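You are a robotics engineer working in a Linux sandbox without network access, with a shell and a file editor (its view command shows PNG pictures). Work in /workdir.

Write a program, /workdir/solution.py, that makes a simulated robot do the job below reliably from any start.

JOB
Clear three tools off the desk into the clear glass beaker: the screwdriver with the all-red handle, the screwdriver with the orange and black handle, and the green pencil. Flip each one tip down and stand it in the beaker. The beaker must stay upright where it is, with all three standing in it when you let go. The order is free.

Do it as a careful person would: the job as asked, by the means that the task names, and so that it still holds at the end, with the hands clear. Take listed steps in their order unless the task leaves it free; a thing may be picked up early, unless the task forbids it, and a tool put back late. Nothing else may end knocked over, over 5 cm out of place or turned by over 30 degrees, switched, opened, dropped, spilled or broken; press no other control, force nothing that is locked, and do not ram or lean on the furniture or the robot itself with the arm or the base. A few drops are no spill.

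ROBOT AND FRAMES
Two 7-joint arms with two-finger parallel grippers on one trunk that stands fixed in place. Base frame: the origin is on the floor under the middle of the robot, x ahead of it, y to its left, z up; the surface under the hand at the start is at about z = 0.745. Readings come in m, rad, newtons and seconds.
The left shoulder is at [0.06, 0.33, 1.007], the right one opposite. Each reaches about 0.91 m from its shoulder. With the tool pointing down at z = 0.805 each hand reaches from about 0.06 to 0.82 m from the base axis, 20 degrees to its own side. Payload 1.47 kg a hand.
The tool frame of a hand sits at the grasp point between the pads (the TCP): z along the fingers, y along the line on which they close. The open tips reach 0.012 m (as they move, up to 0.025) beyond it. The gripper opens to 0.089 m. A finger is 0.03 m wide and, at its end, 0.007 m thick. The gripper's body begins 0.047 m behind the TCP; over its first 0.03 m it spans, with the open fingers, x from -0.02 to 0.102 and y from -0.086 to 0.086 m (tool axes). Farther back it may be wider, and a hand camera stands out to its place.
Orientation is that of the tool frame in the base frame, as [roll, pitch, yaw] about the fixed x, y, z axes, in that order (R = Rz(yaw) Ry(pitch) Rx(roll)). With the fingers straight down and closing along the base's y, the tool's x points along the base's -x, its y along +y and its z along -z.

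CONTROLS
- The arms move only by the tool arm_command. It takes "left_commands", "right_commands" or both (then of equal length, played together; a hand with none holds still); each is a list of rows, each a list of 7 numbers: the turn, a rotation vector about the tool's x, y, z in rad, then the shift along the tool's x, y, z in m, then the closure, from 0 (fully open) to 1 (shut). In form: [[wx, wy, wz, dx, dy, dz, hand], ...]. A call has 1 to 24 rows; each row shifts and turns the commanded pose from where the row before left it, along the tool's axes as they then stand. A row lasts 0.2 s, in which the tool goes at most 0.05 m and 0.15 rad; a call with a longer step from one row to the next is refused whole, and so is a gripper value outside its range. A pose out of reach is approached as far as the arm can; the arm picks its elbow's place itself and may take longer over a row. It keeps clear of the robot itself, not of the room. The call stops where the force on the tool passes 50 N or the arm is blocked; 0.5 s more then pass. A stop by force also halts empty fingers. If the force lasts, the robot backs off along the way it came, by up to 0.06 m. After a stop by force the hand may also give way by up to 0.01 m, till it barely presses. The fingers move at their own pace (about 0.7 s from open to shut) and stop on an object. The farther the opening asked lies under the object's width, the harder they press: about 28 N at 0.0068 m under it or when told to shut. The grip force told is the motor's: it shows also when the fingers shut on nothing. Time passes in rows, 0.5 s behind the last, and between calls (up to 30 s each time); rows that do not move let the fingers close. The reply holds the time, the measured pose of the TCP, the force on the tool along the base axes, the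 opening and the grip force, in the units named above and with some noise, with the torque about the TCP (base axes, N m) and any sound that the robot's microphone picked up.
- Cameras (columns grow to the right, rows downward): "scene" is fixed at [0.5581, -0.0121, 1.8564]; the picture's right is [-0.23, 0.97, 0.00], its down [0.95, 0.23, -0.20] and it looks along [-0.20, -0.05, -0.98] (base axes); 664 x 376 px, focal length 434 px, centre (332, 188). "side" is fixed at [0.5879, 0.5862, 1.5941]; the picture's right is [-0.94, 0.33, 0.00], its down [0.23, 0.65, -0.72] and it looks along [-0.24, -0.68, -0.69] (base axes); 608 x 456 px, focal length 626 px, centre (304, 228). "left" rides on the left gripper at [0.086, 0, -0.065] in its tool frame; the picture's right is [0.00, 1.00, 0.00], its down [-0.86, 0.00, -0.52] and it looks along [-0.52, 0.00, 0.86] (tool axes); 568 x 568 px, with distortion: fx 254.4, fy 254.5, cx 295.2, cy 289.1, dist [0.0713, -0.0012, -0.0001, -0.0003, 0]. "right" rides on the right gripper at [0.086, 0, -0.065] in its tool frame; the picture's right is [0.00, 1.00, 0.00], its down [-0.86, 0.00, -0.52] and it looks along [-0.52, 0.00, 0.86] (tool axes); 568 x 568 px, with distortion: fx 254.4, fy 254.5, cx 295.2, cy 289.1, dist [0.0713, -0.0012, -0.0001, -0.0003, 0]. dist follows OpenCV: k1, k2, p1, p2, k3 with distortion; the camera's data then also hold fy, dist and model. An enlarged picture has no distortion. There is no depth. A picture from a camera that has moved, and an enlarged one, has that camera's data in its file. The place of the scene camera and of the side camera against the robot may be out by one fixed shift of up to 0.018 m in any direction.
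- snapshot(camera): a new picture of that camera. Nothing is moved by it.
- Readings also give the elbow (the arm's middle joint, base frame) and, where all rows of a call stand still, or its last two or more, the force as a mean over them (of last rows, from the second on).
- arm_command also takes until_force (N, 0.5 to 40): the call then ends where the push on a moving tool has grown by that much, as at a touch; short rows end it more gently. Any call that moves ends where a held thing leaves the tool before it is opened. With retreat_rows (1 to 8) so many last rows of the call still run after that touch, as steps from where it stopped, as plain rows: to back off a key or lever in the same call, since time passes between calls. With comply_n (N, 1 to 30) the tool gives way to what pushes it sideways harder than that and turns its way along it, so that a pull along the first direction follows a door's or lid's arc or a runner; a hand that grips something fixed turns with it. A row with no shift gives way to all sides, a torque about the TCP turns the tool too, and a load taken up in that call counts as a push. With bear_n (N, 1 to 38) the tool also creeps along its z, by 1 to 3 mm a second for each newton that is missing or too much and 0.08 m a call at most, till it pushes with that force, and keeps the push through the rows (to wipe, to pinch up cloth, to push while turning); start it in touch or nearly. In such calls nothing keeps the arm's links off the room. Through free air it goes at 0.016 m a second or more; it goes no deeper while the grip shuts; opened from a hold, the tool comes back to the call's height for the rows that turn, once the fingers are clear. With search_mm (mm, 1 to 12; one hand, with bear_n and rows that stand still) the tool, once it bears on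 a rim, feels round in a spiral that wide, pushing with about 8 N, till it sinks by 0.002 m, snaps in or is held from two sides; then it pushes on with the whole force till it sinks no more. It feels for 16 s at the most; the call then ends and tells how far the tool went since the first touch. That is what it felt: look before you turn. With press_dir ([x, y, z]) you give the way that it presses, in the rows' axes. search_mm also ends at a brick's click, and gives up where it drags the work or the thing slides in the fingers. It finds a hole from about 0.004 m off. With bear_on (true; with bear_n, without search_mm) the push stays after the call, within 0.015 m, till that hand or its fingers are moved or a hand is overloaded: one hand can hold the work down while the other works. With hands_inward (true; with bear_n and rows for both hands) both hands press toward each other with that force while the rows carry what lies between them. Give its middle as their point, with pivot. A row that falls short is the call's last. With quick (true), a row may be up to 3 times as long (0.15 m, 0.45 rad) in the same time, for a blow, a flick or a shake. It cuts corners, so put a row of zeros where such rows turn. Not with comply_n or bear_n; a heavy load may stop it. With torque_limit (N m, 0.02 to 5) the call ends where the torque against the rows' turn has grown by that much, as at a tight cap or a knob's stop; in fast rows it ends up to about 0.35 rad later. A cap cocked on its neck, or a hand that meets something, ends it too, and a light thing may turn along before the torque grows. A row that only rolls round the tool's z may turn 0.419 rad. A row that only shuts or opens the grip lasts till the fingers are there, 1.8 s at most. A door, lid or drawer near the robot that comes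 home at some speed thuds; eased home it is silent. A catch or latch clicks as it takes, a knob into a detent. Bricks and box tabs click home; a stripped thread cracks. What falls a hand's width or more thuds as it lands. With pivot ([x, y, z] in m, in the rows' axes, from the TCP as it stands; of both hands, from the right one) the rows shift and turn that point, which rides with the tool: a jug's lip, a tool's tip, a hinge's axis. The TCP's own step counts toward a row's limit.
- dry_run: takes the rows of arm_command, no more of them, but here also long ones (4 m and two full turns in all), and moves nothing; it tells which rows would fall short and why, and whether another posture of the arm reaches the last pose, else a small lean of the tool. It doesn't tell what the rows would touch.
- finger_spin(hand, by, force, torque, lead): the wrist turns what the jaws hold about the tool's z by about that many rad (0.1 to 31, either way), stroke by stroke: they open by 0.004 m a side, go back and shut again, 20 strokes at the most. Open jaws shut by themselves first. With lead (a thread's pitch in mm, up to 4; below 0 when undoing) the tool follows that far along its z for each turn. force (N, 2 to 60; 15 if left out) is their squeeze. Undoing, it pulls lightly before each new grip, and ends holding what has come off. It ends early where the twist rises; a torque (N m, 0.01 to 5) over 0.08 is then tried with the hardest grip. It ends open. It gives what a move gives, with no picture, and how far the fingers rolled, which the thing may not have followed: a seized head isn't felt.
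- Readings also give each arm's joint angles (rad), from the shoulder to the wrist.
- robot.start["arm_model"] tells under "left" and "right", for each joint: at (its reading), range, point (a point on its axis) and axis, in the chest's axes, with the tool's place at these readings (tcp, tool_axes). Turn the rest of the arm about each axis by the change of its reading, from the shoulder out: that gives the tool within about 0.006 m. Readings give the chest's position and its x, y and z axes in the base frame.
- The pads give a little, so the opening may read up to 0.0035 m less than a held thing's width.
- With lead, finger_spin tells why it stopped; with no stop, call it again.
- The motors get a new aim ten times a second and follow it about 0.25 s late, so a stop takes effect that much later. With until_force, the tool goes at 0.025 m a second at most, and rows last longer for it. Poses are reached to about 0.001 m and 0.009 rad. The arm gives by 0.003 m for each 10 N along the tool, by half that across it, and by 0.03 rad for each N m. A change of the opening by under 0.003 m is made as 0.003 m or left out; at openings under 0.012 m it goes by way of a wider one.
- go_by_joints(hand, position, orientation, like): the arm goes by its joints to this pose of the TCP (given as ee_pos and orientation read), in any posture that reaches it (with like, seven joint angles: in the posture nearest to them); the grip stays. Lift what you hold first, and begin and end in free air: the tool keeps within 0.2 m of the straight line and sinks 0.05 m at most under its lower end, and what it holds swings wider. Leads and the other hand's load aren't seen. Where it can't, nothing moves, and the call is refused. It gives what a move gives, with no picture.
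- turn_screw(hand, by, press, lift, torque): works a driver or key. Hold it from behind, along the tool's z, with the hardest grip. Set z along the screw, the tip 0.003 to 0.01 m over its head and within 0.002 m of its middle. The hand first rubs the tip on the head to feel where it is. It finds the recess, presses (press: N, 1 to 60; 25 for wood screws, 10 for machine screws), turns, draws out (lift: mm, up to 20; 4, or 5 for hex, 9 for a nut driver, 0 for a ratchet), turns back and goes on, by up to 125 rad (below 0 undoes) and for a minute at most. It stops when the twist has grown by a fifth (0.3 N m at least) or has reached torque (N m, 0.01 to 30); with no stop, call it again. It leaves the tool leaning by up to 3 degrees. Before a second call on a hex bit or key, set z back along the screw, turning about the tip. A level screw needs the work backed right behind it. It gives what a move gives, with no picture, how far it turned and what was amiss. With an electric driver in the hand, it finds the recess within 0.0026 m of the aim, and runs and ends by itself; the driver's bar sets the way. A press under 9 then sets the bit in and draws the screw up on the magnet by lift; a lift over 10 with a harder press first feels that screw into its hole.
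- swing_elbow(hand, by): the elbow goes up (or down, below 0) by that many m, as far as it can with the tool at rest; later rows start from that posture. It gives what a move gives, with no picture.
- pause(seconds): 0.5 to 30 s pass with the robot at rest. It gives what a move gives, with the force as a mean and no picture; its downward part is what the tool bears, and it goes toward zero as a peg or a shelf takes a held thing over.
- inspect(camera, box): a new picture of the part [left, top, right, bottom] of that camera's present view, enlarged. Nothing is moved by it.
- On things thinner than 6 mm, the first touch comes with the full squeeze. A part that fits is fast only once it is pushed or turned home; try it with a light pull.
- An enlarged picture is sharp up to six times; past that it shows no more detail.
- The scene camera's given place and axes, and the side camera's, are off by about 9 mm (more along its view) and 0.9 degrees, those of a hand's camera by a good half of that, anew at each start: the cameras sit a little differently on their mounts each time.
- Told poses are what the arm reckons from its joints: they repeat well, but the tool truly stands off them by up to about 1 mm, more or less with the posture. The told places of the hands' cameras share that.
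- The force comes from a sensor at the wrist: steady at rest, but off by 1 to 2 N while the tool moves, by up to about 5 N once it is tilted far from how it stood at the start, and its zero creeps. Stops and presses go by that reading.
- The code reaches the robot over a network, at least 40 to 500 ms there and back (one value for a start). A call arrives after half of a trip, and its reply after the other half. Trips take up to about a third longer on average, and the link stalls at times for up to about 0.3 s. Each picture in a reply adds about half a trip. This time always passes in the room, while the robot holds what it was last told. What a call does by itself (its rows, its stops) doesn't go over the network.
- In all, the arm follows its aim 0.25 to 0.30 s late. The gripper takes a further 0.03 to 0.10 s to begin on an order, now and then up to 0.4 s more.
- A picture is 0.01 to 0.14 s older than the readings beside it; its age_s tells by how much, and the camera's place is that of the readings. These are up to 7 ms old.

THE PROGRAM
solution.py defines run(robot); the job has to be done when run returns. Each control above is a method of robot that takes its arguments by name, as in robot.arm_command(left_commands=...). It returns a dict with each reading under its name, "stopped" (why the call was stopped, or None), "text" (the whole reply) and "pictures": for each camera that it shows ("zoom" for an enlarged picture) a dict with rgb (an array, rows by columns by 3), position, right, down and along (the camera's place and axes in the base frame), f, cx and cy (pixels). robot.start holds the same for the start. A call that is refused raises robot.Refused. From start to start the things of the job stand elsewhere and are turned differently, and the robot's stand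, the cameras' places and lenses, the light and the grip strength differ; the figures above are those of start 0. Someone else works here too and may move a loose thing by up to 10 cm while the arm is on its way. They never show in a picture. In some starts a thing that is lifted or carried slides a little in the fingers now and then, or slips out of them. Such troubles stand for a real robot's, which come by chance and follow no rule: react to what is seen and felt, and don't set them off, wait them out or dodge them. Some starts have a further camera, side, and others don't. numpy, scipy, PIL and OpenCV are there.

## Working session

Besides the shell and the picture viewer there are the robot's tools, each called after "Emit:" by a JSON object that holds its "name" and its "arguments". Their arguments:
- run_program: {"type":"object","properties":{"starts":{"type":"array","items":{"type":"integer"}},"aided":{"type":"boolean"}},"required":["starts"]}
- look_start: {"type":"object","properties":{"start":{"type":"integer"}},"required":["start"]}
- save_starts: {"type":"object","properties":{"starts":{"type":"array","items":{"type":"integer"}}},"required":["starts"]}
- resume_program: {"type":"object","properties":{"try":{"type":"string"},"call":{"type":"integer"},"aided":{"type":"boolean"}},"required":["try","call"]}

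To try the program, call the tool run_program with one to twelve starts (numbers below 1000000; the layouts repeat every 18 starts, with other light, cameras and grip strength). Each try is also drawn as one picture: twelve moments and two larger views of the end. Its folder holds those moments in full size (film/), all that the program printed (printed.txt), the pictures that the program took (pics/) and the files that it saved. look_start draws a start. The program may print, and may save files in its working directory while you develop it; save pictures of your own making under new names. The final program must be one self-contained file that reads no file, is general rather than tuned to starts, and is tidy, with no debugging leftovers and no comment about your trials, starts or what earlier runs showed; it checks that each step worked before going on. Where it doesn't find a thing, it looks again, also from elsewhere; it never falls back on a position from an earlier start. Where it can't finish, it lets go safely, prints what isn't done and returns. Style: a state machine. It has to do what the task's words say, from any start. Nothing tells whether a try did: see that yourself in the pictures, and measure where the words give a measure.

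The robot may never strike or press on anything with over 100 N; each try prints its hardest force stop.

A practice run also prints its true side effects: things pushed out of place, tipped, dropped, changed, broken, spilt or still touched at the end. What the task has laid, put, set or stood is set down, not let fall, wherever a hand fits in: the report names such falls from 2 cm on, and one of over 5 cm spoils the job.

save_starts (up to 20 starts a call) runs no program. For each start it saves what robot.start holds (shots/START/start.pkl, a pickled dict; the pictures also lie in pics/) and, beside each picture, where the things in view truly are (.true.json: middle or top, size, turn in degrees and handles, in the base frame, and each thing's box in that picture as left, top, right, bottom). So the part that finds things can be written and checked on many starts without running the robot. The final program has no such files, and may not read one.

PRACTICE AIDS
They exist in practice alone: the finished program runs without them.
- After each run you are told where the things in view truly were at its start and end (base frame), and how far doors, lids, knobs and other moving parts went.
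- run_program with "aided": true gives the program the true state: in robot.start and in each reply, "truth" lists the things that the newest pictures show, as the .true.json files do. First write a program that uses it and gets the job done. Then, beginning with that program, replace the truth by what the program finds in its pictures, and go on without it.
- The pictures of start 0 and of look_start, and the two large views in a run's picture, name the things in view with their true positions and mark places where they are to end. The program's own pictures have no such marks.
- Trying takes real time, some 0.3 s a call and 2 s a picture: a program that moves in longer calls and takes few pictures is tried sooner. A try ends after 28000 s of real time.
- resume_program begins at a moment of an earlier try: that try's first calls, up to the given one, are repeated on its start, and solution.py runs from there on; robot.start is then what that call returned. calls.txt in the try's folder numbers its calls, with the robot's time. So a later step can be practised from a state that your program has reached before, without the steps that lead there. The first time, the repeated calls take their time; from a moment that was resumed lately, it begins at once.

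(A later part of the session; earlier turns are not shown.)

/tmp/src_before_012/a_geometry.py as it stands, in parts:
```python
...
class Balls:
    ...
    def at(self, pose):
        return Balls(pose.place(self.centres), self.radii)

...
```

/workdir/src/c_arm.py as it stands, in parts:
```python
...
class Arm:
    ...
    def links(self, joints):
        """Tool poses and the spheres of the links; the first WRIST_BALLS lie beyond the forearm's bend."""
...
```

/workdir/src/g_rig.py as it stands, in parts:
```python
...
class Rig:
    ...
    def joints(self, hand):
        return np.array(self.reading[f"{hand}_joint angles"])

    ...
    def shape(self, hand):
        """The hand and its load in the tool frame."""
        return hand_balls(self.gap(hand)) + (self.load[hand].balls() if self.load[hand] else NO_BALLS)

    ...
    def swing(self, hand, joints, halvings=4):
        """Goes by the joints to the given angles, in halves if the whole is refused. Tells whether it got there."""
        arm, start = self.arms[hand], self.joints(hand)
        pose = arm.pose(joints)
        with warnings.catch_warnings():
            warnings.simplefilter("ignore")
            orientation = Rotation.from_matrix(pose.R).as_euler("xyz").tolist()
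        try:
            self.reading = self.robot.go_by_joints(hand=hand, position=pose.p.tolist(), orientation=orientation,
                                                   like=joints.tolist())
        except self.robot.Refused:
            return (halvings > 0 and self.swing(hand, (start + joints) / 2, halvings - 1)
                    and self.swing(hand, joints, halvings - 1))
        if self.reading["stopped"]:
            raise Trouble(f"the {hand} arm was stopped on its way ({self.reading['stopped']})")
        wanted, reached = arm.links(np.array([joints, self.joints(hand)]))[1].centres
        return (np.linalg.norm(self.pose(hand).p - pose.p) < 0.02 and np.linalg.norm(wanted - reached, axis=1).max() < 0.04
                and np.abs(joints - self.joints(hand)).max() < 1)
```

```bash
cd /workdir && python3 - <<'E'
p='src/g_rig.py';s=open(p).read()
old=s[s.index("        wanted, reached = arm.links("):]
new='''        tools, links = arm.links(np.array([joints, self.joints(hand)]))
        wanted, reached = (self.shape(hand).at(tools) + links).centres
        return np.linalg.norm(wanted - reached, axis=1).max() < 0.035 and np.abs(joints - self.joints(hand)).max() < 1
'''
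s=s.replace(old,new);open(p,'w').write(s)
E
dev/build.sh debug; awk 'length>120{print FILENAME": "FNR}' src/*.py; cat src/d_camera.py src/e_finding.py
```

```text
1906 solution.py


# ------------------------------------------------------------------ pictures

TINT_UNIT = 64


def blurred(image, blur):
    return cv2.GaussianBlur(image, (0, 0), blur) if blur else image


def smoothstep(value, low, high):
    return np.clip((value - low) / (high - low), 0, 1)


class Lens:
    """What is learnt about one camera: how it sits on its mount and how it renders the desk's colour."""

    def __init__(self):
        self.offset = np.zeros(6)
        self.wood = np.array([0.24, 0.38, 5.27], np.float32)


class Picture:
    """An image with its camera's data, and the robot's body as it stood at that time."""

    def __init__(self, data, lens, body=NO_BALLS, own=NO_BALLS):
        self.rgb = np.asarray(data["rgb"])[..., :3]
        self.lens, self.body, self.own = lens, body, own
        self.told = Pose(np.array(data["position"], float),
                         Rotation.from_matrix(np.array([data["right"], data["down"], data["along"]]).T).as_matrix())
        self.focal = np.array([data["f"], data.get("fy", data["f"])], float)
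        self.centre = np.array([data["cx"], data["cy"]], float) - 0.5
        self.radial = np.asarray(data["dist"], float)[:2] if "dist" in data else np.zeros(2)
        self.size = np.array(self.rgb.shape[1::-1])
        self.maps = {}

    def camera(self, offset=None):
        offset = self.lens.offset if offset is None else offset
        return Pose(self.told.p + self.told.R @ offset[:3], self.told.R @ Rotation.from_rotvec(offset[3:]).as_matrix())

    def stretch(self, flat):
        square = np.minimum((flat ** 2).sum(-1, keepdims=True), 9)
        return 1 + square * (self.radial[0] + square * self.radial[1])

    def project(self, points):
        camera = self.camera()
        local = (points - camera.p) @ camera.R
        flat = local[..., :2] / np.maximum(local[..., 2:], 1e-4)
        return self.centre + self.focal * flat * self.stretch(flat)

    def rays(self, pixels, offset=None):
        flat = seen = (pixels - self.centre) / self.focal
        for _ in range(6):
            flat = seen / self.stretch(flat)
        camera = self.camera(offset)
        return camera.p, np.concatenate([flat, np.ones_like(flat[..., :1])], -1) @ camera.R.T

    def on_plane(self, pixels, height, offset=None):
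        eye, rays = self.rays(pixels, offset)
        return eye + rays * (height - eye[2]) / np.minimum(rays[..., 2:], -1e-6)

    def inside(self, pixels, border=1):
        return ((pixels >= border) & (pixels <= self.size - 1 - border)).all(-1)

    def sample(self, image, points):
        return look_up(image, self.project(points))

    def sees(self, points, others=NO_BALLS):
        """Which points lie in the picture with nothing known in front of them."""
        return self.inside(self.project(points)) & ~hidden(self.camera().p, points, self.body + self.own + others)

    def uncovered(self):
        """1 where the camera's own hand is not in the way."""
        if "uncovered" not in self.maps:
            grid = np.stack(np.meshgrid(np.arange(2, self.size[0], 4), np.arange(2, self.size[1], 4)), -1)
            eye, rays = self.rays(grid.astype(float))
            covered = hidden(eye, eye + unit(rays), Balls(self.own.centres, self.own.radii + 0.004))
            self.maps["uncovered"] = cv2.resize((~covered).astype(np.float32), tuple(self.size))
        return self.maps["uncovered"]

    def shades(self):
        """Log ratios red to green and green to blue, and the log brightness."""
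        if "shades" not in self.maps:
            red, green, blue = np.moveaxis(np.log(cv2.GaussianBlur(self.rgb.astype(np.float32), (0, 0), 0.6) + 6), 2, 0)
            self.maps["shades"] = red - green, green - blue, np.maximum(red, green)
        return self.maps["shades"]

    def tints(self):
        """The shades as differences from those of the desk."""
        return np.stack(self.shades(), -1) - self.lens.wood

    def wood(self):
        """1 where the picture shows bare wood."""
        warm, yellow, light = np.moveaxis(self.tints(), 2, 0)
        wood = (warm > -0.13) & (warm < 0.25) & (yellow > -0.22) & (yellow < 0.42) & (light > -1.3)
        return cv2.morphologyEx(wood.astype(np.uint8), cv2.MORPH_OPEN, np.ones((3, 3), np.uint8)) * self.uncovered()

    def colours(self, blur):
        """How green, red, orange, pink and dark each pixel is, and its tints, as bytes, smoothed by so many pixels."""
        if blur not in self.maps:
            tints = self.tints()
            warm, yellow, light = np.moveaxis(tints, 2, 0)
            cues = np.stack([
                smoothstep(yellow - warm, 0.1, 0.4) * smoothstep(-warm, 0.1, 0.25) * smoothstep(warm, -1.3, -0.95),
                smoothstep(warm, 0.3, 0.65) * smoothstep(-yellow, -0.2, 0.0),
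                smoothstep(warm, 0.06, 0.2) * smoothstep(-warm, -0.8, -0.55) * smoothstep(yellow, -0.25, -0.12)
                * smoothstep(-yellow, -0.6, -0.4),
                smoothstep(warm - yellow, 0.17, 0.32) * smoothstep(warm, -0.1, 0.02) * smoothstep(-warm, -0.6, -0.4),
                smoothstep(-light, 0.35, 0.9) * smoothstep(-warm, -0.15, 0.05)], -1)
            images = 255 * cues, 128 + TINT_UNIT * tints * np.array([1, 1, 0.6], np.float32)
            self.maps[blur] = [np.clip(blurred(image, blur) + 0.5, 0, 255).astype(np.uint8) for image in images]
        return self.maps[blur]


def look_up(image, pixels):
    """The image's values at these pixels (at least two axes of them); zero outside."""
    flat = np.clip(pixels, -10, 1e4).astype(np.float32).reshape(len(pixels), -1, 2)
    values = cv2.remap(image, flat, None, cv2.INTER_LINEAR)
    return values.reshape(pixels.shape[:-1] + image.shape[2:]).astype(np.float32)


def hidden(eye, points, balls):
    """Which points have one of the spheres between them and the eye."""
    rays = points - eye
    length = np.linalg.norm(rays, axis=-1, keepdims=True)
    centres = balls.centres - eye
    along = (rays / length) @ centres.T
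    return ((along > 0) & (along < length) & ((centres ** 2).sum(1) - along ** 2 < balls.radii ** 2)).any(-1)


def plane_grid(low, high, step, height):
    x, y = np.meshgrid(np.arange(low[0], high[0], step), np.arange(low[1], high[1], step), indexing="ij")
    return np.stack([x, y, np.full_like(x, height)], -1)


def grain_map(picture, grid):
    """The wood's grain as seen from straight above, and where the picture shows bare wood."""
    warm, yellow, light = picture.shades()
    wood = ((warm > 0.08) & (warm < 0.6) & (yellow > 0.1) & (light > 4.2) & (light < 5.54)).astype(np.float32)
    valid = picture.sample(wood * picture.uncovered(), grid) > 0.9
    valid &= picture.camera().p[2] - DESK_Z > 0.65 * np.linalg.norm(grid - picture.camera().p, axis=-1)
    grey = picture.sample(np.log(picture.rgb.astype(np.float32).mean(2) + 6), grid)
    weight = valid.astype(np.float32)
    mean = cv2.GaussianBlur(grey * weight, (0, 0), 3) / (cv2.GaussianBlur(weight, (0, 0), 3) + 1e-6)
    return np.clip(cv2.GaussianBlur((grey - mean) * weight, (0, 0), 0.7), -0.08, 0.08), valid


def grain_matches(first, second, reach, half=22):
    """Patches of one grain map found again in another: place, shift, and a matrix of how sure the shift is."""
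    found = []
    both = cv2.blur((first[1] & second[1]).astype(np.float32), (2 * half + 1,) * 2)
    edge = half + reach
    for i in range(edge, both.shape[0] - edge, half):
        for j in range(edge, both.shape[1] - edge, half):
            if both[i, j] < 0.9:
                continue
            match = cv2.matchTemplate(second[0][i - edge:i + edge + 1, j - edge:j + edge + 1],
                                      first[0][i - half:i + half + 1, j - half:j + half + 1], cv2.TM_CCOEFF_NORMED)
            a, b = np.unravel_index(np.argmax(match), match.shape)
            if match[a, b] < 0.55 or min(a, b) == 0 or max(a, b) == 2 * reach:
                continue
            m = match[a - 1:a + 2, b - 1:b + 2].astype(float)
            slope = np.array([m[2, 1] - m[0, 1], m[1, 2] - m[1, 0]]) / 2
            twist = (m[0, 2] + m[2, 0] - m[0, 0] - m[2, 2]) / 4
            curve = np.array([[2 * m[1, 1] - m[0, 1] - m[2, 1], twist], [twist, 2 * m[1, 1] - m[1, 0] - m[1, 2]]])
            if np.linalg.eigvalsh(curve)[0] > 0.004:
                shift = np.array([a, b]) - reach + np.clip(np.linalg.solve(curve, slope), -1, 1)
                found.append(((i, j), shift, np.linalg.cholesky(curve).T))
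    return found


def calibrate(pictures, lenses):
    """Finds the mounts' offsets that make the desk's grain agree between all pictures."""
    step = 0.0013
    grid = plane_grid((0.15, -0.42), (0.62, 0.62), step, DESK_Z)
    spread = np.tile([0.005] * 3 + [0.009] * 3, len(lenses))
    count = 0
    for reach in (22, 8, 4):
        maps = [grain_map(picture, grid) for picture in pictures]
        pairs = []
        for a, first in enumerate(pictures):
            for b, second in enumerate(pictures[:a]):
                found = grain_matches(maps[a], maps[b], reach)
                if found:
                    here = np.array([grid[place] for place, _, _ in found])
                    there = here + step * np.array([[*shift, 0] for _, shift, _ in found])
                    pairs.append((first, first.project(here), second, second.project(there),
                                  np.array([sure for _, _, sure in found])))
        if not pairs:
            break

        def misfits(values):
            offsets = {id(lens): offset for lens, offset in zip(lenses, (values * spread).reshape(-1, 6))}
            parts = [0.5 * values]
            for first, here, second, there, sure in pairs:
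                apart = (first.on_plane(here, DESK_Z, offsets[id(first.lens)])
                         - second.on_plane(there, DESK_Z, offsets[id(second.lens)]))
                parts.append((sure @ apart[:, :2, None]).ravel() / (0.25 * step))
            return np.concatenate(parts)

        values = np.concatenate([lens.offset for lens in lenses]) / spread
        values = least_squares(misfits, values, loss="soft_l1").x
        fit = least_squares(misfits, values, loss="cauchy")
        for lens, offset in zip(lenses, (fit.x * spread).reshape(-1, 6)):
            lens.offset = offset
        count = int((np.abs(fit.fun[len(spread):]) < 1).sum() // 2)
    for lens in lenses:
        shades = [np.stack([picture.sample(shade, grid)[valid] for shade in picture.shades()], 1)
                  for picture, (_, valid) in zip(pictures, maps) if picture.lens is lens]
        if sum(map(len, shades)) > 1000:
            lens.wood = np.median(np.concatenate(shades), 0)
    return count


# ------------------------------------------------------------------ finding the tools

RANDOM = np.random.default_rng(1)


@cache
def probes(kind):
    """Where to compare a picture just inside and just outside the outlines of the tool's coloured bands.

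    Rows of place, side (+-1, or 0 at a band's end), way out along the axis (at an end), colour, weight.
    """
    rows = []
    for number, (start, end, colour) in enumerate(kind.bands):
        count = max(3, round((end - start) / 0.009))
        weight = (0.5 if colour in (DARK, PLAIN) else 1.0) * (2.0 if colour == ORANGE else 1.0)
        for place in start + (np.arange(count) + 0.5) * (end - start) / count:
            rows += [(place, side, 0, colour, weight) for side in (-1, 1)]
            if colour == GREEN:
                rows += [(place, side, 0, PLAIN, 0.3) for side in (-1, 1)]
        for place, way in ((start, -1), (end, 1)):
            inner = any(band[2] == colour and abs(band[(1 - way) // 2] - place) < 0.005
                        for band in kind.bands[:number] + kind.bands[number + 1:])
            if not inner and (colour != PLAIN or place in (0, kind.length)):
                rows.append((place, 0, way, colour, 2.5 * weight))
    place, side, way, colour, weight = np.array(rows).T
    return place, side, way, colour.astype(int), weight / weight.sum()


def probe_answers(rod, picture, blur):
    """For a stack of places of a tool: how well each probe agrees with the picture (1 at best)."""
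    place, side, way, colour, _ = probes(rod.kind)
    radius = rod.kind.radius(place)
    centres, axis = rod.points(place), rod.axis[:, None]
    view = picture.camera().p - centres
    across = np.cross(axis, view[:, :1])
    distance, height = np.linalg.norm(view, axis=-1), np.linalg.norm(across, axis=-1)
    across = across / height[..., None]
    step = (1.3 + 1.2 * blur) * np.maximum(distance / picture.focal[0], 0.0008)
    face = centres + (np.abs(way) * 0.8 * radius)[:, None] * np.cross(across, axis)
    along = (way * step * np.minimum(distance / height, 3))[..., None] * axis
    inner = picture.project(face + (side * np.maximum(radius - step, 0))[..., None] * across - along)
    outer = picture.project(face + (side * (radius + step))[..., None] * across + along)
    cues, tints = picture.colours(blur)
    plain, answers = colour == PLAIN, np.zeros(distance.shape)
    change = look_up(cues, inner[:, ~plain]) - look_up(cues, outer[:, ~plain])
    answers[:, ~plain] = change[:, np.arange(change.shape[1]), colour[~plain]] / 255
    if plain.any():
        change = look_up(tints, inner[:, plain]) - look_up(tints, outer[:, plain])
        answers[:, plain] = np.tanh(np.linalg.norm(change, axis=-1) / (0.35 * TINT_UNIT))
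    return answers * (picture.inside(inner) & picture.inside(outer))


def likeness(rod, pictures, blur=0):
    return sum(probe_answers(rod, picture, blur) @ probes(rod.kind)[4] for picture in pictures)


def evidence(rod, pictures, others=NO_BALLS):
    """For each picture: the share of the tool that should be in sight, and how well its colours are borne out."""
    place, _, _, colour, weight = probes(rod.kind)
    weight = weight * (colour < PINK) / weight[colour < PINK].sum()
    shares, marks = [], []
    for picture in pictures:
        seen = weight * picture.sees(rod.points(place), others)
        shares.append(seen.sum())
        marks.append(probe_answers(rod[None], picture, 0)[0] @ seen / max(seen.sum(), 0.3))
    return np.array(shares), np.array(marks)


def quality(rod, pictures, others=NO_BALLS):
    """Near 0 where the tool is not; over GOOD where the better half of the pictures show it there."""
    shares, marks = evidence(rod, pictures, others)
    marks = np.sort(marks[shares > 0.25])
    return float(marks[len(marks) // 2:].mean()) if len(marks) else 0.0


GOOD = 0.4


def climb(score, size, blurs, count=140):
    """Maximises score(trials, blur) from a unit normal spread by the cross-entropy method."""
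    mean, spread = np.zeros(size), np.eye(size)
    for blur in blurs:
        trials = mean + RANDOM.standard_normal((count, size)) @ np.linalg.cholesky(spread).T
        trials[0] = mean
        best = trials[np.argsort(-score(trials, blur))[:count // 8]]
        spread = 0.25 * spread + 0.75 * (best - mean).T @ (best - mean) / len(best) + 1e-6 * np.eye(size)
        mean = best.mean(0)
    return mean


def fit_rod(guess, pictures, pivot, shifts, tilts, blurs=(3, 3, 3, 1.5, 1.5, 1.5, 0, 0, 0, 0, 0, 0)):
    """Moves the guess onto the tool in the pictures; shifts and tilts are rows of likely errors about the pivot."""
    shifts, tilts = np.array(shifts), np.array(tilts)

    def moved(values):
        axis = unit(guess.axis + values[..., 3:] @ tilts)
        return Rod(guess.kind, guess.tip + pivot * (guess.axis - axis) + values[..., :3] @ shifts, axis)

    return moved(climb(lambda trials, blur: likeness(moved(trials), pictures, blur) - 0.006 * (trials ** 2).sum(1),
                       5, blurs))


def fit_lying(guess, pictures, doubt=0.005):
    side = unit(np.cross(UP, guess.axis))
    level = lying(guess.kind, guess.grip(), np.arctan2(guess.axis[1], guess.axis[0]))
    return fit_rod(level, pictures, guess.kind.grips[0] - 0.03,
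                   [2 * doubt * level.axis, doubt * side, 0.001 * UP], [12 * doubt * side, 0.015 * UP])


def search_lying(kind, pictures):
    """Looks all over the pictures for the tool lying on the desk."""
    start, end, colour = kind.bands[0]
    yaws = np.arange(0, 2 * np.pi, np.pi / 30)
    guesses = []
    for picture in pictures:
        cue = picture.colours(1.5)[0][..., colour] / 255 * picture.uncovered()
        labels = cv2.connectedComponents((cue > 0.3).astype(np.uint8))[1]
        sizes = np.bincount(labels.ravel())
        seeds = []
        for label in np.argsort(-sizes[1:])[:25] + 1:
            pixels = np.argwhere(labels == label)[:, ::-1].astype(float)
            places = picture.on_plane(pixels, DESK_Z + kind.height)
            if len(pixels) >= 12 and within_reach(places.mean(0)):
                seeds += [places.mean(0), *places[RANDOM.integers(len(places), size=3)]]
        if seeds:
            grips = np.array(seeds)[:, None] + (kind.grips[0] - (start + end) / 2) * heading(yaws)
            trials = lying(kind, grips.reshape(-1, 3), np.tile(yaws, len(seeds)))
            guesses += [trials[i] for i in np.argsort(-likeness(trials, [picture], 3))[:12]]
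    guesses.sort(key=lambda rod: -likeness(rod[None], pictures, 3)[0])
    distinct = []
    for guess in guesses:
        if len(distinct) < 4 and all(guess.distance_to(other) > 0.03 for other in distinct):
            distinct.append(guess)
    if not distinct:
        return None
    rod = max((fit_lying(guess, pictures, 0.008) for guess in distinct), key=lambda rod: likeness(rod[None], pictures))
    middle = rod.tip + (start + end) / 2 * rod.axis
    reverse = Rod(kind, middle + (start + end) / 2 * rod.axis, -rod.axis)
    rod = max((fit_lying(guess, pictures, 0.003) for guess in (rod, reverse)),
              key=lambda rod: likeness(rod[None], pictures))
    return rod if quality(rod, pictures) > GOOD else None


def fit_held(guess, pose, pictures):
    """Finds where the tool now sits in the fingers; the guess and the result are in the tool frame."""
    rod, sideways = guess.at(pose), pose.R[:, 1]
    pivot, outward = -guess.tip @ guess.axis, np.cross(rod.axis, sideways)
    fits = [fit_rod(rod, pictures, pivot, [slide * rod.axis, 0.003 * outward, 0.001 * sideways],
                    [swing * outward, 0.015 * sideways])
            for slide, swing in ((0.004, 0.04), (0.02, 0.3))]
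    return max(fits, key=lambda fit: likeness(fit[None], pictures) + 0.02 * (fit is fits[0])).seen_from(pose)


def search_standing(kind, beaker, pictures, guess=None):
    """The best match among the ways in which the tool can stand tip down in the beaker."""
    def spots(height):
        reach = BEAKER_INSIDE * np.sqrt(RANDOM.random((2500, 1)))
        return beaker + height * UP + reach * heading(RANDOM.uniform(0, 2 * np.pi, 2500))

    tips = spots(0)
    trials = Rod(kind, tips, unit(spots(RIM_Z - FLOOR_Z) - tips))
    guesses = [trials[i] for i in np.argsort(-likeness(trials, pictures, 3))[:2]] + ([guess] if guess else [])
    fits = [fit_rod(rod, pictures, 0.1, np.diag([0.003, 0.003, 0.002]), 0.05 * np.eye(3)[:2]) for rod in guesses]
    return max(fits, key=lambda rod: likeness(rod[None], pictures))


def stands_in(rod, beaker):
    """Whether the tip is down on the beaker's floor and the tool leaves it through the rim."""
    ends = rod.points([0, (RIM_Z - rod.tip[2]) / max(rod.axis[2], 0.1)])
    return (np.linalg.norm(ends[:, :2] - beaker[:2], axis=1).max() < BEAKER_RADIUS + 0.003
            and abs(rod.tip[2] - FLOOR_Z) < 0.02)


def within_reach(place):
    return 0.1 < place[0] < 0.9 and abs(place[1]) < 0.7


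# ------------------------------------------------------------------ finding the beaker

RIM_ANGLES = np.arange(0, 2 * np.pi, np.pi / 24)
RIM_RADIUS = 0.0342


def rim_points(centres, radius=RIM_RADIUS):
    return (centres * [1, 1, 0] + RIM_Z * UP)[..., None, :] + radius * heading(RIM_ANGLES)


def rim_answers(centres, picture, blur):
    """How much of a thin dark line the picture shows at each point of the rim, for a stack of beaker places."""
    if ("rim", blur) not in picture.maps:
        picture.maps["rim", blur] = blurred(picture.shades()[2], blur)
    light = picture.maps["rim", blur]
    ring = picture.project(rim_points(centres))
    tangent = unit(np.roll(ring, 1, -2) - np.roll(ring, -1, -2))
    step = (2.0 + 1.5 * blur) * tangent[..., ::-1] * [1, -1]
    dip = np.minimum(look_up(light, ring + step), look_up(light, ring - step)) - look_up(light, ring)
    coloured = look_up(picture.colours(0)[0], ring)[..., RED] / 255
    return np.tanh(np.maximum(dip, 0) * (1 + blur) / 0.15) * (1 - coloured) * picture.inside(ring, 4)


def fit_beaker(guess, pictures, doubt=0.002):
    def moved(values):
        return guess + doubt * values @ np.eye(3)[:2]

    return moved(climb(lambda trials, blur: sum(rim_answers(moved(trials), picture, blur).mean(-1)
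                                                for picture in pictures), 2, (1.5, 1.5, 0, 0, 0, 0), 80))


def beaker_quality(centre, pictures, others=NO_BALLS):
    marks = []
    for picture in pictures:
        seen = picture.sees(rim_points(centre), others)
        if seen.mean() > 0.3:
            marks.append(rim_answers(centre[None], picture, 0)[0][seen].sum() / max(seen.sum(), 0.6 * len(seen)))
    return float(np.sort(marks)[len(marks) // 2:].mean()) if marks else 0.0


def search_beaker(pictures, low=(0.14, -0.5), high=(0.7, 0.5)):
    """Looks for the ring of the rim at its known height."""
    step = 0.0012
    grid = plane_grid(low, high, step, RIM_Z)
    away = np.hypot(*np.mgrid[-40:41, -40:41]) * step - RIM_RADIUS
    ring, flanks = np.exp(-(away / 0.0014) ** 2), np.exp(-((np.abs(away) - 0.006) / 0.003) ** 2)
    kernel = (ring / ring.sum() - flanks / flanks.sum()).astype(np.float32)
    votes = 0
    for picture in pictures:
        lines = cv2.morphologyEx(picture.shades()[2], cv2.MORPH_BLACKHAT, np.ones((5, 5), np.uint8))
        lines = np.tanh(lines / 0.2) * picture.uncovered() * (1 - picture.colours(0)[0][..., RED] / np.float32(255))
        votes = votes + np.maximum(cv2.filter2D(picture.sample(lines, grid), -1, kernel), 0) ** 1.5
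    found = []
    for _ in range(4):
        i, j = np.unravel_index(np.argmax(votes), votes.shape)
        found.append(fit_beaker(grid[i, j] * [1, 1, 0] + FLOOR_Z * UP, pictures))
        votes[max(i - 8, 0):i + 9, max(j - 8, 0):j + 9] = 0
    centre = max(found, key=lambda centre: beaker_quality(centre, pictures))
    return centre if beaker_quality(centre, pictures) > GOOD else None
```

Emit:
{"name": "run_program", "arguments": {"starts": [90,87,76,78,81,83], "aided": true}}

```text
start 90: the program ran to its end; ended at 379 s after 187 calls; force stops 0; side effects: none; picture: runs/016_start90/film.png
truly, at the start (base frame, m): insulated screwdriver middle [0.678, -0.235, 0.755], turned 103.0 degrees; glass beaker middle [0.395, -0.194, 0.8], turned -78.0 degrees; cross screwdriver middle [0.375, 0.113, 0.76], turned -135.0 degrees; pencil middle [0.263, -0.079, 0.749], turned 136.0 degrees; rectifier retainer middle [0.573, -0.388, 0.857], turned to -0.0 degrees (shut 0.0, open 14.0); fuse cap middle [0.544, -0.5, 0.896], turned -91.0 degrees; left power valve retainer middle [0.572, -0.454, 0.857], turned to -0.0 degrees (shut 0.0, open 14.0); rectifier valve middle [0.587, -0.397, 0.833], turned -91.0 degrees; power valve middle [0.586, -0.463, 0.831], turned -91.0 degrees; amplifier power switch middle [0.539, -0.557, 0.886], turned to -18.0 degrees (shut -18.0, open 18.0); pine block middle [0.651, -0.365, 0.815], turned -94.0 degrees; amplifier standby switch middle [0.538, -0.584, 0.892], turned to 18.0 degrees (shut -18.0, open 18.0); power valve middle [0.584, -0.533, 0.831], turned -91.0 degrees; speaker lead middle [0.524, -0.065, 0.748]; amplifier cord middle [0.611, -0.078, 0.768]
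truly, at the end (base frame, m): insulated screwdriver middle [0.396, -0.211, 0.843], turned -64.0 degrees; glass beaker middle [0.395, -0.194, 0.8], turned -78.0 degrees; cross screwdriver middle [0.382, -0.191, 0.85], turned -43.0 degrees; pencil middle [0.41, -0.193, 0.83], turned 164.0 degrees; fuse cap middle [0.544, -0.5, 0.896], turned -91.0 degrees; amplifier standby switch middle [0.538, -0.584, 0.892], turned to 18.0 degrees (shut -18.0, open 18.0); amplifier power switch middle [0.539, -0.557, 0.886], turned to -18.0 degrees (shut -18.0, open 18.0); right power valve retainer middle [0.57, -0.524, 0.857], turned to -0.0 degrees (shut 0.0, open 14.0); spare rectifier valve middle [0.53, 0.61, 0.815], turned -90.0 degrees; spare preamp valve middle [0.535, 0.495, 0.798], turned -90.0 degrees; spare power valve middle [0.53, 0.67, 0.817], turned -90.0 degrees; power valve middle [0.584, -0.533, 0.831], turned -91.0 degrees; power valve middle [0.586, -0.463, 0.831], turned -91.0 degrees; valve shield middle [0.582, -0.617, 0.836], turned -91.0 degrees; valve rack middle [0.515, 0.55, 0.756], turned -90.0 degrees; rectifier valve middle [0.587, -0.397, 0.833], turned -91.0 degrees
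truly, parts that move: rectifier retainer turns from 0 (shut) to 14 (open) degrees: -0 at the start, -0 to -0 on the way, -0 at the end; left power valve retainer turns from 0 (shut) to 14 (open) degrees: -0 at the start, -0 to -0 on the way, -0 at the end; amplifier power switch turns from -18 (shut) to 18 (open) degrees: -18 at the start, -18 to -18 on the way, -18 at the end; amplifier standby switch turns from -18 (shut) to 18 (open) degrees: 18 at the start, 18 to 18 on the way, 18 at the end; bench outlet switch turns from -12 (shut) to 12 (open) degrees: -12 at the start, -12 to -12 on the way, -12 at the end; right power valve retainer turns from 0 (shut) to 14 (open) degrees: -0 at the start, -0 to -0 on the way, -0 at the end; test button slides from 0 (shut) to 2 (open) mm: -0 at the start, -0 to -0 on the way, -0 at the end; reverb knob turns from -140 (shut) to 140 (open) degrees: -50 at the start, -50 to -50 on the way, -50 at the end
All three tools stand tip down in the beaker.

start 87: the program ran to its end; ended at 380 s after 213 calls; force stops 0; side effects: beaker was pushed out of place; picture: runs/016_start87/film.png
truly, at the start (base frame, m): insulated screwdriver middle [0.678, -0.185, 0.755], turned 103.0 degrees; glass beaker middle [0.408, -0.041, 0.8], turned -10.0 degrees; cross screwdriver middle [0.252, -0.014, 0.76], turned 136.0 degrees; pencil middle [0.31, -0.261, 0.749], turned 55.0 degrees; fuse cap middle [0.544, -0.45, 0.896], turned -91.0 degrees; left power valve retainer middle [0.572, -0.404, 0.857], turned to -0.0 degrees (shut 0.0, open 14.0); speaker plug middle [0.478, 0.13, 0.752], turned -177.0 degrees; amplifier power switch middle [0.539, -0.507, 0.886], turned to -18.0 degrees (shut -18.0,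 open 18.0); rectifier valve middle [0.587, -0.347, 0.833], turned -91.0 degrees; speaker lead middle [0.524, -0.015, 0.748]; amplifier standby switch middle [0.538, -0.534, 0.892], turned to 18.0 degrees (shut -18.0, open 18.0); power valve middle [0.586, -0.413, 0.831], turned -91.0 degrees; dummy load middle [0.558, 0.21, 0.781], turned -90.0 degrees; amplifier cord middle [0.611, -0.028, 0.768]; power valve middle [0.584, -0.483, 0.831], turned -91.0 degrees; pine block middle [0.651, -0.315, 0.815], turned -94.0 degrees
truly, at the end (base frame, m): insulated screwdriver middle [0.375, -0.063, 0.843], turned -147.0 degrees; glass beaker middle [0.389, -0.055, 0.8], turned -49.0 degrees; cross screwdriver middle [0.383, -0.042, 0.85], turned -100.0 degrees; pencil middle [0.4, -0.065, 0.83], turned 127.0 degrees; amplifier standby switch middle [0.538, -0.534, 0.892], turned to 18.0 degrees (shut -18.0, open 18.0); amplifier power switch middle [0.539, -0.507, 0.886], turned to -18.0 degrees (shut -18.0, open 18.0); fuse cap middle [0.544, -0.45, 0.896], turned -91.0 degrees; right power valve retainer middle [0.57, -0.474, 0.857], turned to -0.0 degrees (shut 0.0, open 14.0); spare preamp valve middle [0.535, 0.545, 0.798], turned -90.0 degrees; spare rectifier valve middle [0.53, 0.66, 0.815], turned -90.0 degrees; valve shield middle [0.582, -0.567, 0.836], turned -91.0 degrees; power valve middle [0.584, -0.483, 0.831], turned -91.0 degrees; valve shield middle [0.581, -0.613, 0.836], turned -91.0 degrees; valve rack middle [0.515, 0.6, 0.756], turned -90.0 degrees; power valve middle [0.586, -0.413, 0.831], turned -91.0 degrees; spare power valve middle [0.53, 0.72, 0.817], turned -90.0 degrees
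truly, parts that move: left power valve retainer turns from 0 (shut) to 14 (open) degrees: -0 at the start, -0 to -0 on the way, -0 at the end; amplifier power switch turns from -18 (shut) to 18 (open) degrees: -18 at the start, -18 to -18 on the way, -18 at the end; amplifier standby switch turns from -18 (shut) to 18 (open) degrees: 18 at the start, 18 to 18 on the way, 18 at the end; bench outlet switch turns from -12 (shut) to 12 (open) degrees: -12 at the start, -12 to -12 on the way, -12 at the end; rectifier retainer turns from 0 (shut) to 14 (open) degrees: -0 at the start, -0 to -0 on the way, -0 at the end; test button slides from 0 (shut) to 2 (open) mm: -0 at the start, -0 to -0 on the way, -0 at the end; reverb knob turns from -140 (shut) to 140 (open) degrees: -50 at the start, -50 to -50 on the way, -50 at the end; bass knob turns from -140 (shut) to 140 (open) degrees: -50 at the start, -50 to -50 on the way, -50 at the end
insert: the left hand did not get through (stopped in row 8 (left hand): the force on the tool changed by as much as was asked; the commanded pose now lies on the row's line, as far along as the tool got)
All three tools stand tip down in the beaker.

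start 76: the program ran to its end; ended at 502 s after 259 calls; force stops 0; side effects: none; picture: runs/016_start76/film.png
truly, at the start (base frame, m): insulated screwdriver middle [0.678, -0.185, 0.755], turned 103.0 degrees; glass beaker middle [0.414, -0.23, 0.8], turned 135.0 degrees; cross screwdriver middle [0.393, 0.023, 0.76], turned -119.0 degrees; pencil middle [0.235, -0.147, 0.749], turned 48.0 degrees; fuse cap middle [0.544, -0.45, 0.896], turned -91.0 degrees; speaker plug middle [0.478, 0.13, 0.752], turned -177.0 degrees; speaker lead middle [0.524, -0.015, 0.748]; amplifier power switch middle [0.539, -0.507, 0.886], turned to -18.0 degrees (shut -18.0, open 18.0); rectifier valve middle [0.587, -0.347, 0.833], turned -91.0 degrees; dummy load middle [0.558, 0.21, 0.781], turned -90.0 degrees; amplifier standby switch middle [0.538, -0.534, 0.892], turned to 18.0 degrees (shut -18.0, open 18.0); amplifier cord middle [0.611, -0.028, 0.768]; power valve middle [0.586, -0.413, 0.831], turned -91.0 degrees; note pad middle [0.738, 0.022, 0.857], turned -121.0 degrees; power valve middle [0.584, -0.483, 0.831], turned -91.0 degrees; pine block middle [0.651, -0.315, 0.815], turned -94.0 degrees
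truly, at the end (base frame, m): insulated screwdriver middle [0.398, -0.222, 0.845], turned -71.0 degrees; glass beaker middle [0.414, -0.23, 0.8], turned 134.0 degrees; cross screwdriver middle [0.416, -0.214, 0.847], turned -102.0 degrees; pencil middle [0.43, -0.226, 0.831], turned 171.0 degrees; amplifier standby switch middle [0.538, -0.534, 0.892], turned to 18.0 degrees (shut -18.0, open 18.0); amplifier power switch middle [0.539, -0.507, 0.886], turned to -18.0 degrees (shut -18.0, open 18.0); fuse cap middle [0.544, -0.45, 0.896], turned -91.0 degrees; right power valve retainer middle [0.57, -0.474, 0.857], turned to -0.0 degrees (shut 0.0, open 14.0); spare preamp valve middle [0.535, 0.545, 0.798], turned -90.0 degrees; spare rectifier valve middle [0.53, 0.66, 0.815], turned -90.0 degrees; valve shield middle [0.582, -0.567, 0.836], turned -91.0 degrees; power valve middle [0.584, -0.483, 0.831], turned -91.0 degrees; valve shield middle [0.581, -0.613, 0.836], turned -91.0 degrees; power valve middle [0.586, -0.413, 0.831], turned -91.0 degrees; valve rack middle [0.515, 0.6, 0.756], turned -90.0 degrees; spare power valve middle [0.53, 0.72, 0.817], turned -90.0 degrees
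truly, parts that move: amplifier power switch turns from -18 (shut) to 18 (open) degrees: -18 at the start, -18 to -18 on the way, -18 at the end; amplifier standby switch turns from -18 (shut) to 18 (open) degrees: 18 at the start, 18 to 18 on the way, 18 at the end; bench outlet switch turns from -12 (shut) to 12 (open) degrees: -12 at the start, -12 to -12 on the way, -12 at the end; test button slides from 0 (shut) to 2 (open) mm: -0 at the start, -0 to -0 on the way, -0 at the end; reverb knob turns from -140 (shut) to 140 (open) degrees: -50 at the start, -50 to -50 on the way, -50 at the end; bass knob turns from -140 (shut) to 140 (open) degrees: -50 at the start, -50 to -50 on the way, -50 at the end; rectifier retainer turns from 0 (shut) to 14 (open) degrees: -0 at the start, -0 to -0 on the way, -0 at the end; left power valve retainer turns from 0 (shut) to 14 (open) degrees: -0 at the start, -0 to -0 on the way, -0 at the end
set_aside: the left hand did not get through (stopped in row 14 (left hand): the held thing left the tool; the commanded pose is now the measured one)
The green pencil has slipped out of the fingers.
lift: the left hand did not get through (stopped in row 5 (left hand): the held thing left the tool; the commanded pose is now the measured one)
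The orange and black screwdriver has slipped out of the fingers.
All three tools stand tip down in the beaker.

start 78: the program ran to its end; ended at 312 s after 180 calls; force stops 0; side effects: none; picture: runs/016_start78/film.png
truly, at the start (base frame, m): insulated screwdriver middle [0.678, -0.235, 0.755], turned 103.0 degrees; glass beaker middle [0.396, 0.131, 0.8], turned -20.0 degrees; cross screwdriver middle [0.279, -0.001, 0.76], turned 94.0 degrees; pencil middle [0.302, -0.233, 0.749], turned 163.0 degrees; speaker plug middle [0.478, 0.08, 0.752], turned -177.0 degrees; dummy load middle [0.558, 0.16, 0.781], turned -90.0 degrees; fuse cap middle [0.544, -0.5, 0.896], turned -91.0 degrees
truly, at the end (base frame, m): insulated screwdriver middle [0.39, 0.116, 0.843], turned -11.0 degrees; glass beaker middle [0.396, 0.131, 0.8], turned -20.0 degrees; cross screwdriver middle [0.386, 0.139, 0.849], turned -58.0 degrees; pencil middle [0.411, 0.133, 0.83], turned 180.0 degrees; fuse cap middle [0.544, -0.5, 0.896], turned -91.0 degrees; amplifier standby switch middle [0.538, -0.584, 0.892], turned to 18.0 degrees (shut -18.0, open 18.0); amplifier power switch middle [0.539, -0.557, 0.886], turned to -18.0 degrees (shut -18.0, open 18.0); right power valve retainer middle [0.57, -0.524, 0.857], turned to -0.0 degrees (shut 0.0, open 14.0); left power valve retainer middle [0.572, -0.454, 0.857], turned to -0.0 degrees (shut 0.0, open 14.0); spare rectifier valve middle [0.53, 0.61, 0.815], turned -90.0 degrees; spare preamp valve middle [0.535, 0.495, 0.798], turned -90.0 degrees; spare power valve middle [0.53, 0.67, 0.817], turned -90.0 degrees; power valve middle [0.584, -0.533, 0.831], turned -91.0 degrees; power valve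 middle [0.586, -0.463, 0.831], turned -91.0 degrees; valve shield middle [0.582, -0.617, 0.836], turned -91.0 degrees; valve rack middle [0.515, 0.55, 0.756], turned -90.0 degrees
truly, parts that move: amplifier standby switch turns from -18 (shut) to 18 (open) degrees: 18 at the start, 18 to 18 on the way, 18 at the end; amplifier power switch turns from -18 (shut) to 18 (open) degrees: -18 at the start, -18 to -18 on the way, -18 at the end; bench outlet switch turns from -12 (shut) to 12 (open) degrees: -12 at the start, -12 to -12 on the way, -12 at the end; test button slides from 0 (shut) to 2 (open) mm: -0 at the start, -0 to -0 on the way, -0 at the end; reverb knob turns from -140 (shut) to 140 (open) degrees: -50 at the start, -50 to -50 on the way, -50 at the end; rectifier retainer turns from 0 (shut) to 14 (open) degrees: -0 at the start, -0 to -0 on the way, -0 at the end; valve type knob turns from -50 (shut) to 100 (open) degrees: -0 at the start, -0 to -0 on the way, -0 at the end; bass knob turns from -140 (shut) to 140 (open) degrees: -50 at the start, -50 to -50 on the way, -50 at the end
All three tools stand tip down in the beaker.

start 81: the program ran to its end; ended at 405 s after 188 calls; force stops 0; side effects: none; picture: runs/016_start81/film.png
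truly, at the start (base frame, m): insulated screwdriver middle [0.678, -0.135, 0.755], turned 103.0 degrees; glass beaker middle [0.401, 0.097, 0.8], turned -46.0 degrees; cross screwdriver middle [0.263, 0.178, 0.76], turned 94.0 degrees; pencil middle [0.293, -0.164, 0.749], turned 6.0 degrees; fuse cap middle [0.544, -0.4, 0.896], turned -91.0 degrees; speaker plug middle [0.478, 0.18, 0.752], turned -177.0 degrees; rectifier valve middle [0.587, -0.297, 0.833], turned -91.0 degrees; speaker lead middle [0.524, 0.035, 0.748]; dummy load middle [0.558, 0.26, 0.781], turned -90.0 degrees; amplifier power switch middle [0.539, -0.457, 0.886], turned to -18.0 degrees (shut -18.0, open 18.0); power valve middle [0.586, -0.363, 0.831], turned -91.0 degrees; pine block middle [0.651, -0.265, 0.815], turned -94.0 degrees; amplifier cord middle [0.611, 0.022, 0.768]; amplifier standby switch middle [0.538, -0.484, 0.892], turned to 18.0 degrees (shut -18.0, open 18.0)
truly, at the end (base frame, m): insulated screwdriver middle [0.402, 0.081, 0.842], turned -42.0 degrees; glass beaker middle [0.401, 0.097, 0.8], turned -46.0 degrees; cross screwdriver middle [0.392, 0.106, 0.849], turned -62.0 degrees; pencil middle [0.416, 0.101, 0.83], turned 177.0 degrees; amplifier standby switch middle [0.538, -0.484, 0.892], turned to 18.0 degrees (shut -18.0, open 18.0); amplifier power switch middle [0.539, -0.457, 0.886], turned to -18.0 degrees (shut -18.0, open 18.0); fuse cap middle [0.544, -0.4, 0.896], turned -91.0 degrees; spare preamp valve middle [0.535, 0.595, 0.798], turned -90.0 degrees; valve shield middle [0.582, -0.517, 0.836], turned -91.0 degrees; valve shield middle [0.581, -0.563, 0.836], turned -91.0 degrees; valve shield middle [0.58, -0.608, 0.836], turned -91.0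 degrees; power valve middle [0.584, -0.433, 0.831], turned -91.0 degrees; spare rectifier valve middle [0.53, 0.71, 0.815], turned -90.0 degrees; amplifier chassis middle [0.636, -0.531, 0.858], turned -91.0 degrees; valve rack middle [0.515, 0.65, 0.756], turned -90.0 degrees; valve shield middle [0.578, -0.694, 0.836], turned -91.0 degrees
truly, parts that move: amplifier power switch turns from -18 (shut) to 18 (open) degrees: -18 at the start, -18 to -18 on the way, -18 at the end; amplifier standby switch turns from -18 (shut) to 18 (open) degrees: 18 at the start, 18 to 18 on the way, 18 at the end; bench outlet switch turns from -12 (shut) to 12 (open) degrees: -12 at the start, -12 to -12 on the way, -12 at the end; reverb knob turns from -140 (shut) to 140 (open) degrees: -50 at the start, -50 to -50 on the way, -50 at the end; bass knob turns from -140 (shut) to 140 (open) degrees: -50 at the start, -50 to -50 on the way, -50 at the end; test button slides from 0 (shut) to 2 (open) mm: -0 at the start, -0 to -0 on the way, -0 at the end; rectifier retainer turns from 0 (shut) to 14 (open) degrees: -0 at the start, -0 to -0 on the way, -0 at the end; left power valve retainer turns from 0 (shut) to 14 (open) degrees: -0 at the start, -0 to -0 on the way, -0 at the end
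carry: the left arm was stopped on its way (stopped (left hand): the held thing left the tool; the commanded pose is now the measured one)
The green pencil has slipped out of the fingers.
All three tools stand tip down in the beaker.

start 83: the program ran to its end; ended at 402 s after 204 calls; force stops 0; side effects: none; picture: runs/016_start83/film.png
truly, at the start (base frame, m): insulated screwdriver middle [0.678, -0.185, 0.755], turned 103.0 degrees; glass beaker middle [0.415, -0.004, 0.8], turned -76.0 degrees; cross screwdriver middle [0.374, 0.324, 0.76], turned 73.0 degrees; pencil middle [0.301, 0.033, 0.749], turned -58.0 degrees; amplifier standby switch middle [0.538, -0.534, 0.892], turned to 18.0 degrees (shut -18.0, open 18.0); amplifier power switch middle [0.539, -0.507, 0.886], turned to -18.0 degrees (shut -18.0, open 18.0); fuse cap middle [0.544, -0.45, 0.896], turned -91.0 degrees; right power valve retainer middle [0.57, -0.474, 0.857], turned to -0.0 degrees (shut 0.0, open 14.0); valve shield middle [0.582, -0.567, 0.836], turned -91.0 degrees; valve shield middle [0.581, -0.613, 0.836], turned -91.0 degrees; valve shield middle [0.58, -0.658, 0.836], turned -91.0 degrees; amplifier chassis middle [0.636, -0.581, 0.858], turned -91.0 degrees; power valve middle [0.584, -0.483, 0.831], turned -91.0 degrees; dummy load middle [0.558, 0.21, 0.781], turned -90.0 degrees; left power valve retainer middle [0.572, -0.404, 0.857], turned to -0.0 degrees (shut 0.0, open 14.0); valve shield middle [0.578, -0.744, 0.836], turned -91.0 degrees
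truly, at the end (base frame, m): insulated screwdriver middle [0.409, -0.019, 0.843], turned -139.0 degrees; glass beaker middle [0.415, -0.004, 0.8], turned -76.0 degrees; cross screwdriver middle [0.404, 0.012, 0.846], turned -71.0 degrees; pencil middle [0.43, -0.004, 0.83], turned 169.0 degrees; amplifier standby switch middle [0.538, -0.534, 0.892], turned to 18.0 degrees (shut -18.0, open 18.0); amplifier power switch middle [0.539, -0.507, 0.886], turned to -18.0 degrees (shut -18.0, open 18.0); fuse cap middle [0.544, -0.45, 0.896], turned -91.0 degrees; spare preamp valve middle [0.535, 0.545, 0.798], turned -90.0 degrees; spare rectifier valve middle [0.53, 0.66, 0.815], turned -90.0 degrees; valve shield middle [0.582, -0.567, 0.836], turned -91.0 degrees; power valve middle [0.584, -0.483, 0.831], turned -91.0 degrees; valve shield middle [0.581, -0.613, 0.836], turned -91.0 degrees; power valve middle [0.586, -0.413, 0.831], turned -91.0 degrees; valve rack middle [0.515, 0.6, 0.756], turned -90.0 degrees; valve shield middle [0.58, -0.658, 0.836], turned -91.0 degrees; amplifier chassis middle [0.636, -0.581, 0.858], turned -91.0 degrees
truly, parts that move: amplifier standby switch turns from -18 (shut) to 18 (open) degrees: 18 at the start, 18 to 18 on the way, 18 at the end; amplifier power switch turns from -18 (shut) to 18 (open) degrees: -18 at the start, -18 to -18 on the way, -18 at the end; right power valve retainer turns from 0 (shut) to 14 (open) degrees: -0 at the start, -0 to -0 on the way, -0 at the end; left power valve retainer turns from 0 (shut) to 14 (open) degrees: -0 at the start, -0 to -0 on the way, -0 at the end; bench outlet switch turns from -12 (shut) to 12 (open) degrees: -12 at the start, -12 to -12 on the way, -12 at the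 end; rectifier retainer turns from 0 (shut) to 14 (open) degrees: -0 at the start, -0 to -0 on the way, -0 at the end; reverb knob turns from -140 (shut) to 140 (open) degrees: -50 at the start, -50 to -50 on the way, -50 at the end; bass knob turns from -140 (shut) to 140 (open) degrees: -50 at the start, -50 to -50 on the way, -50 at the end
take: the orange and black screwdriver has been moved
All three tools stand tip down in the beaker.
```

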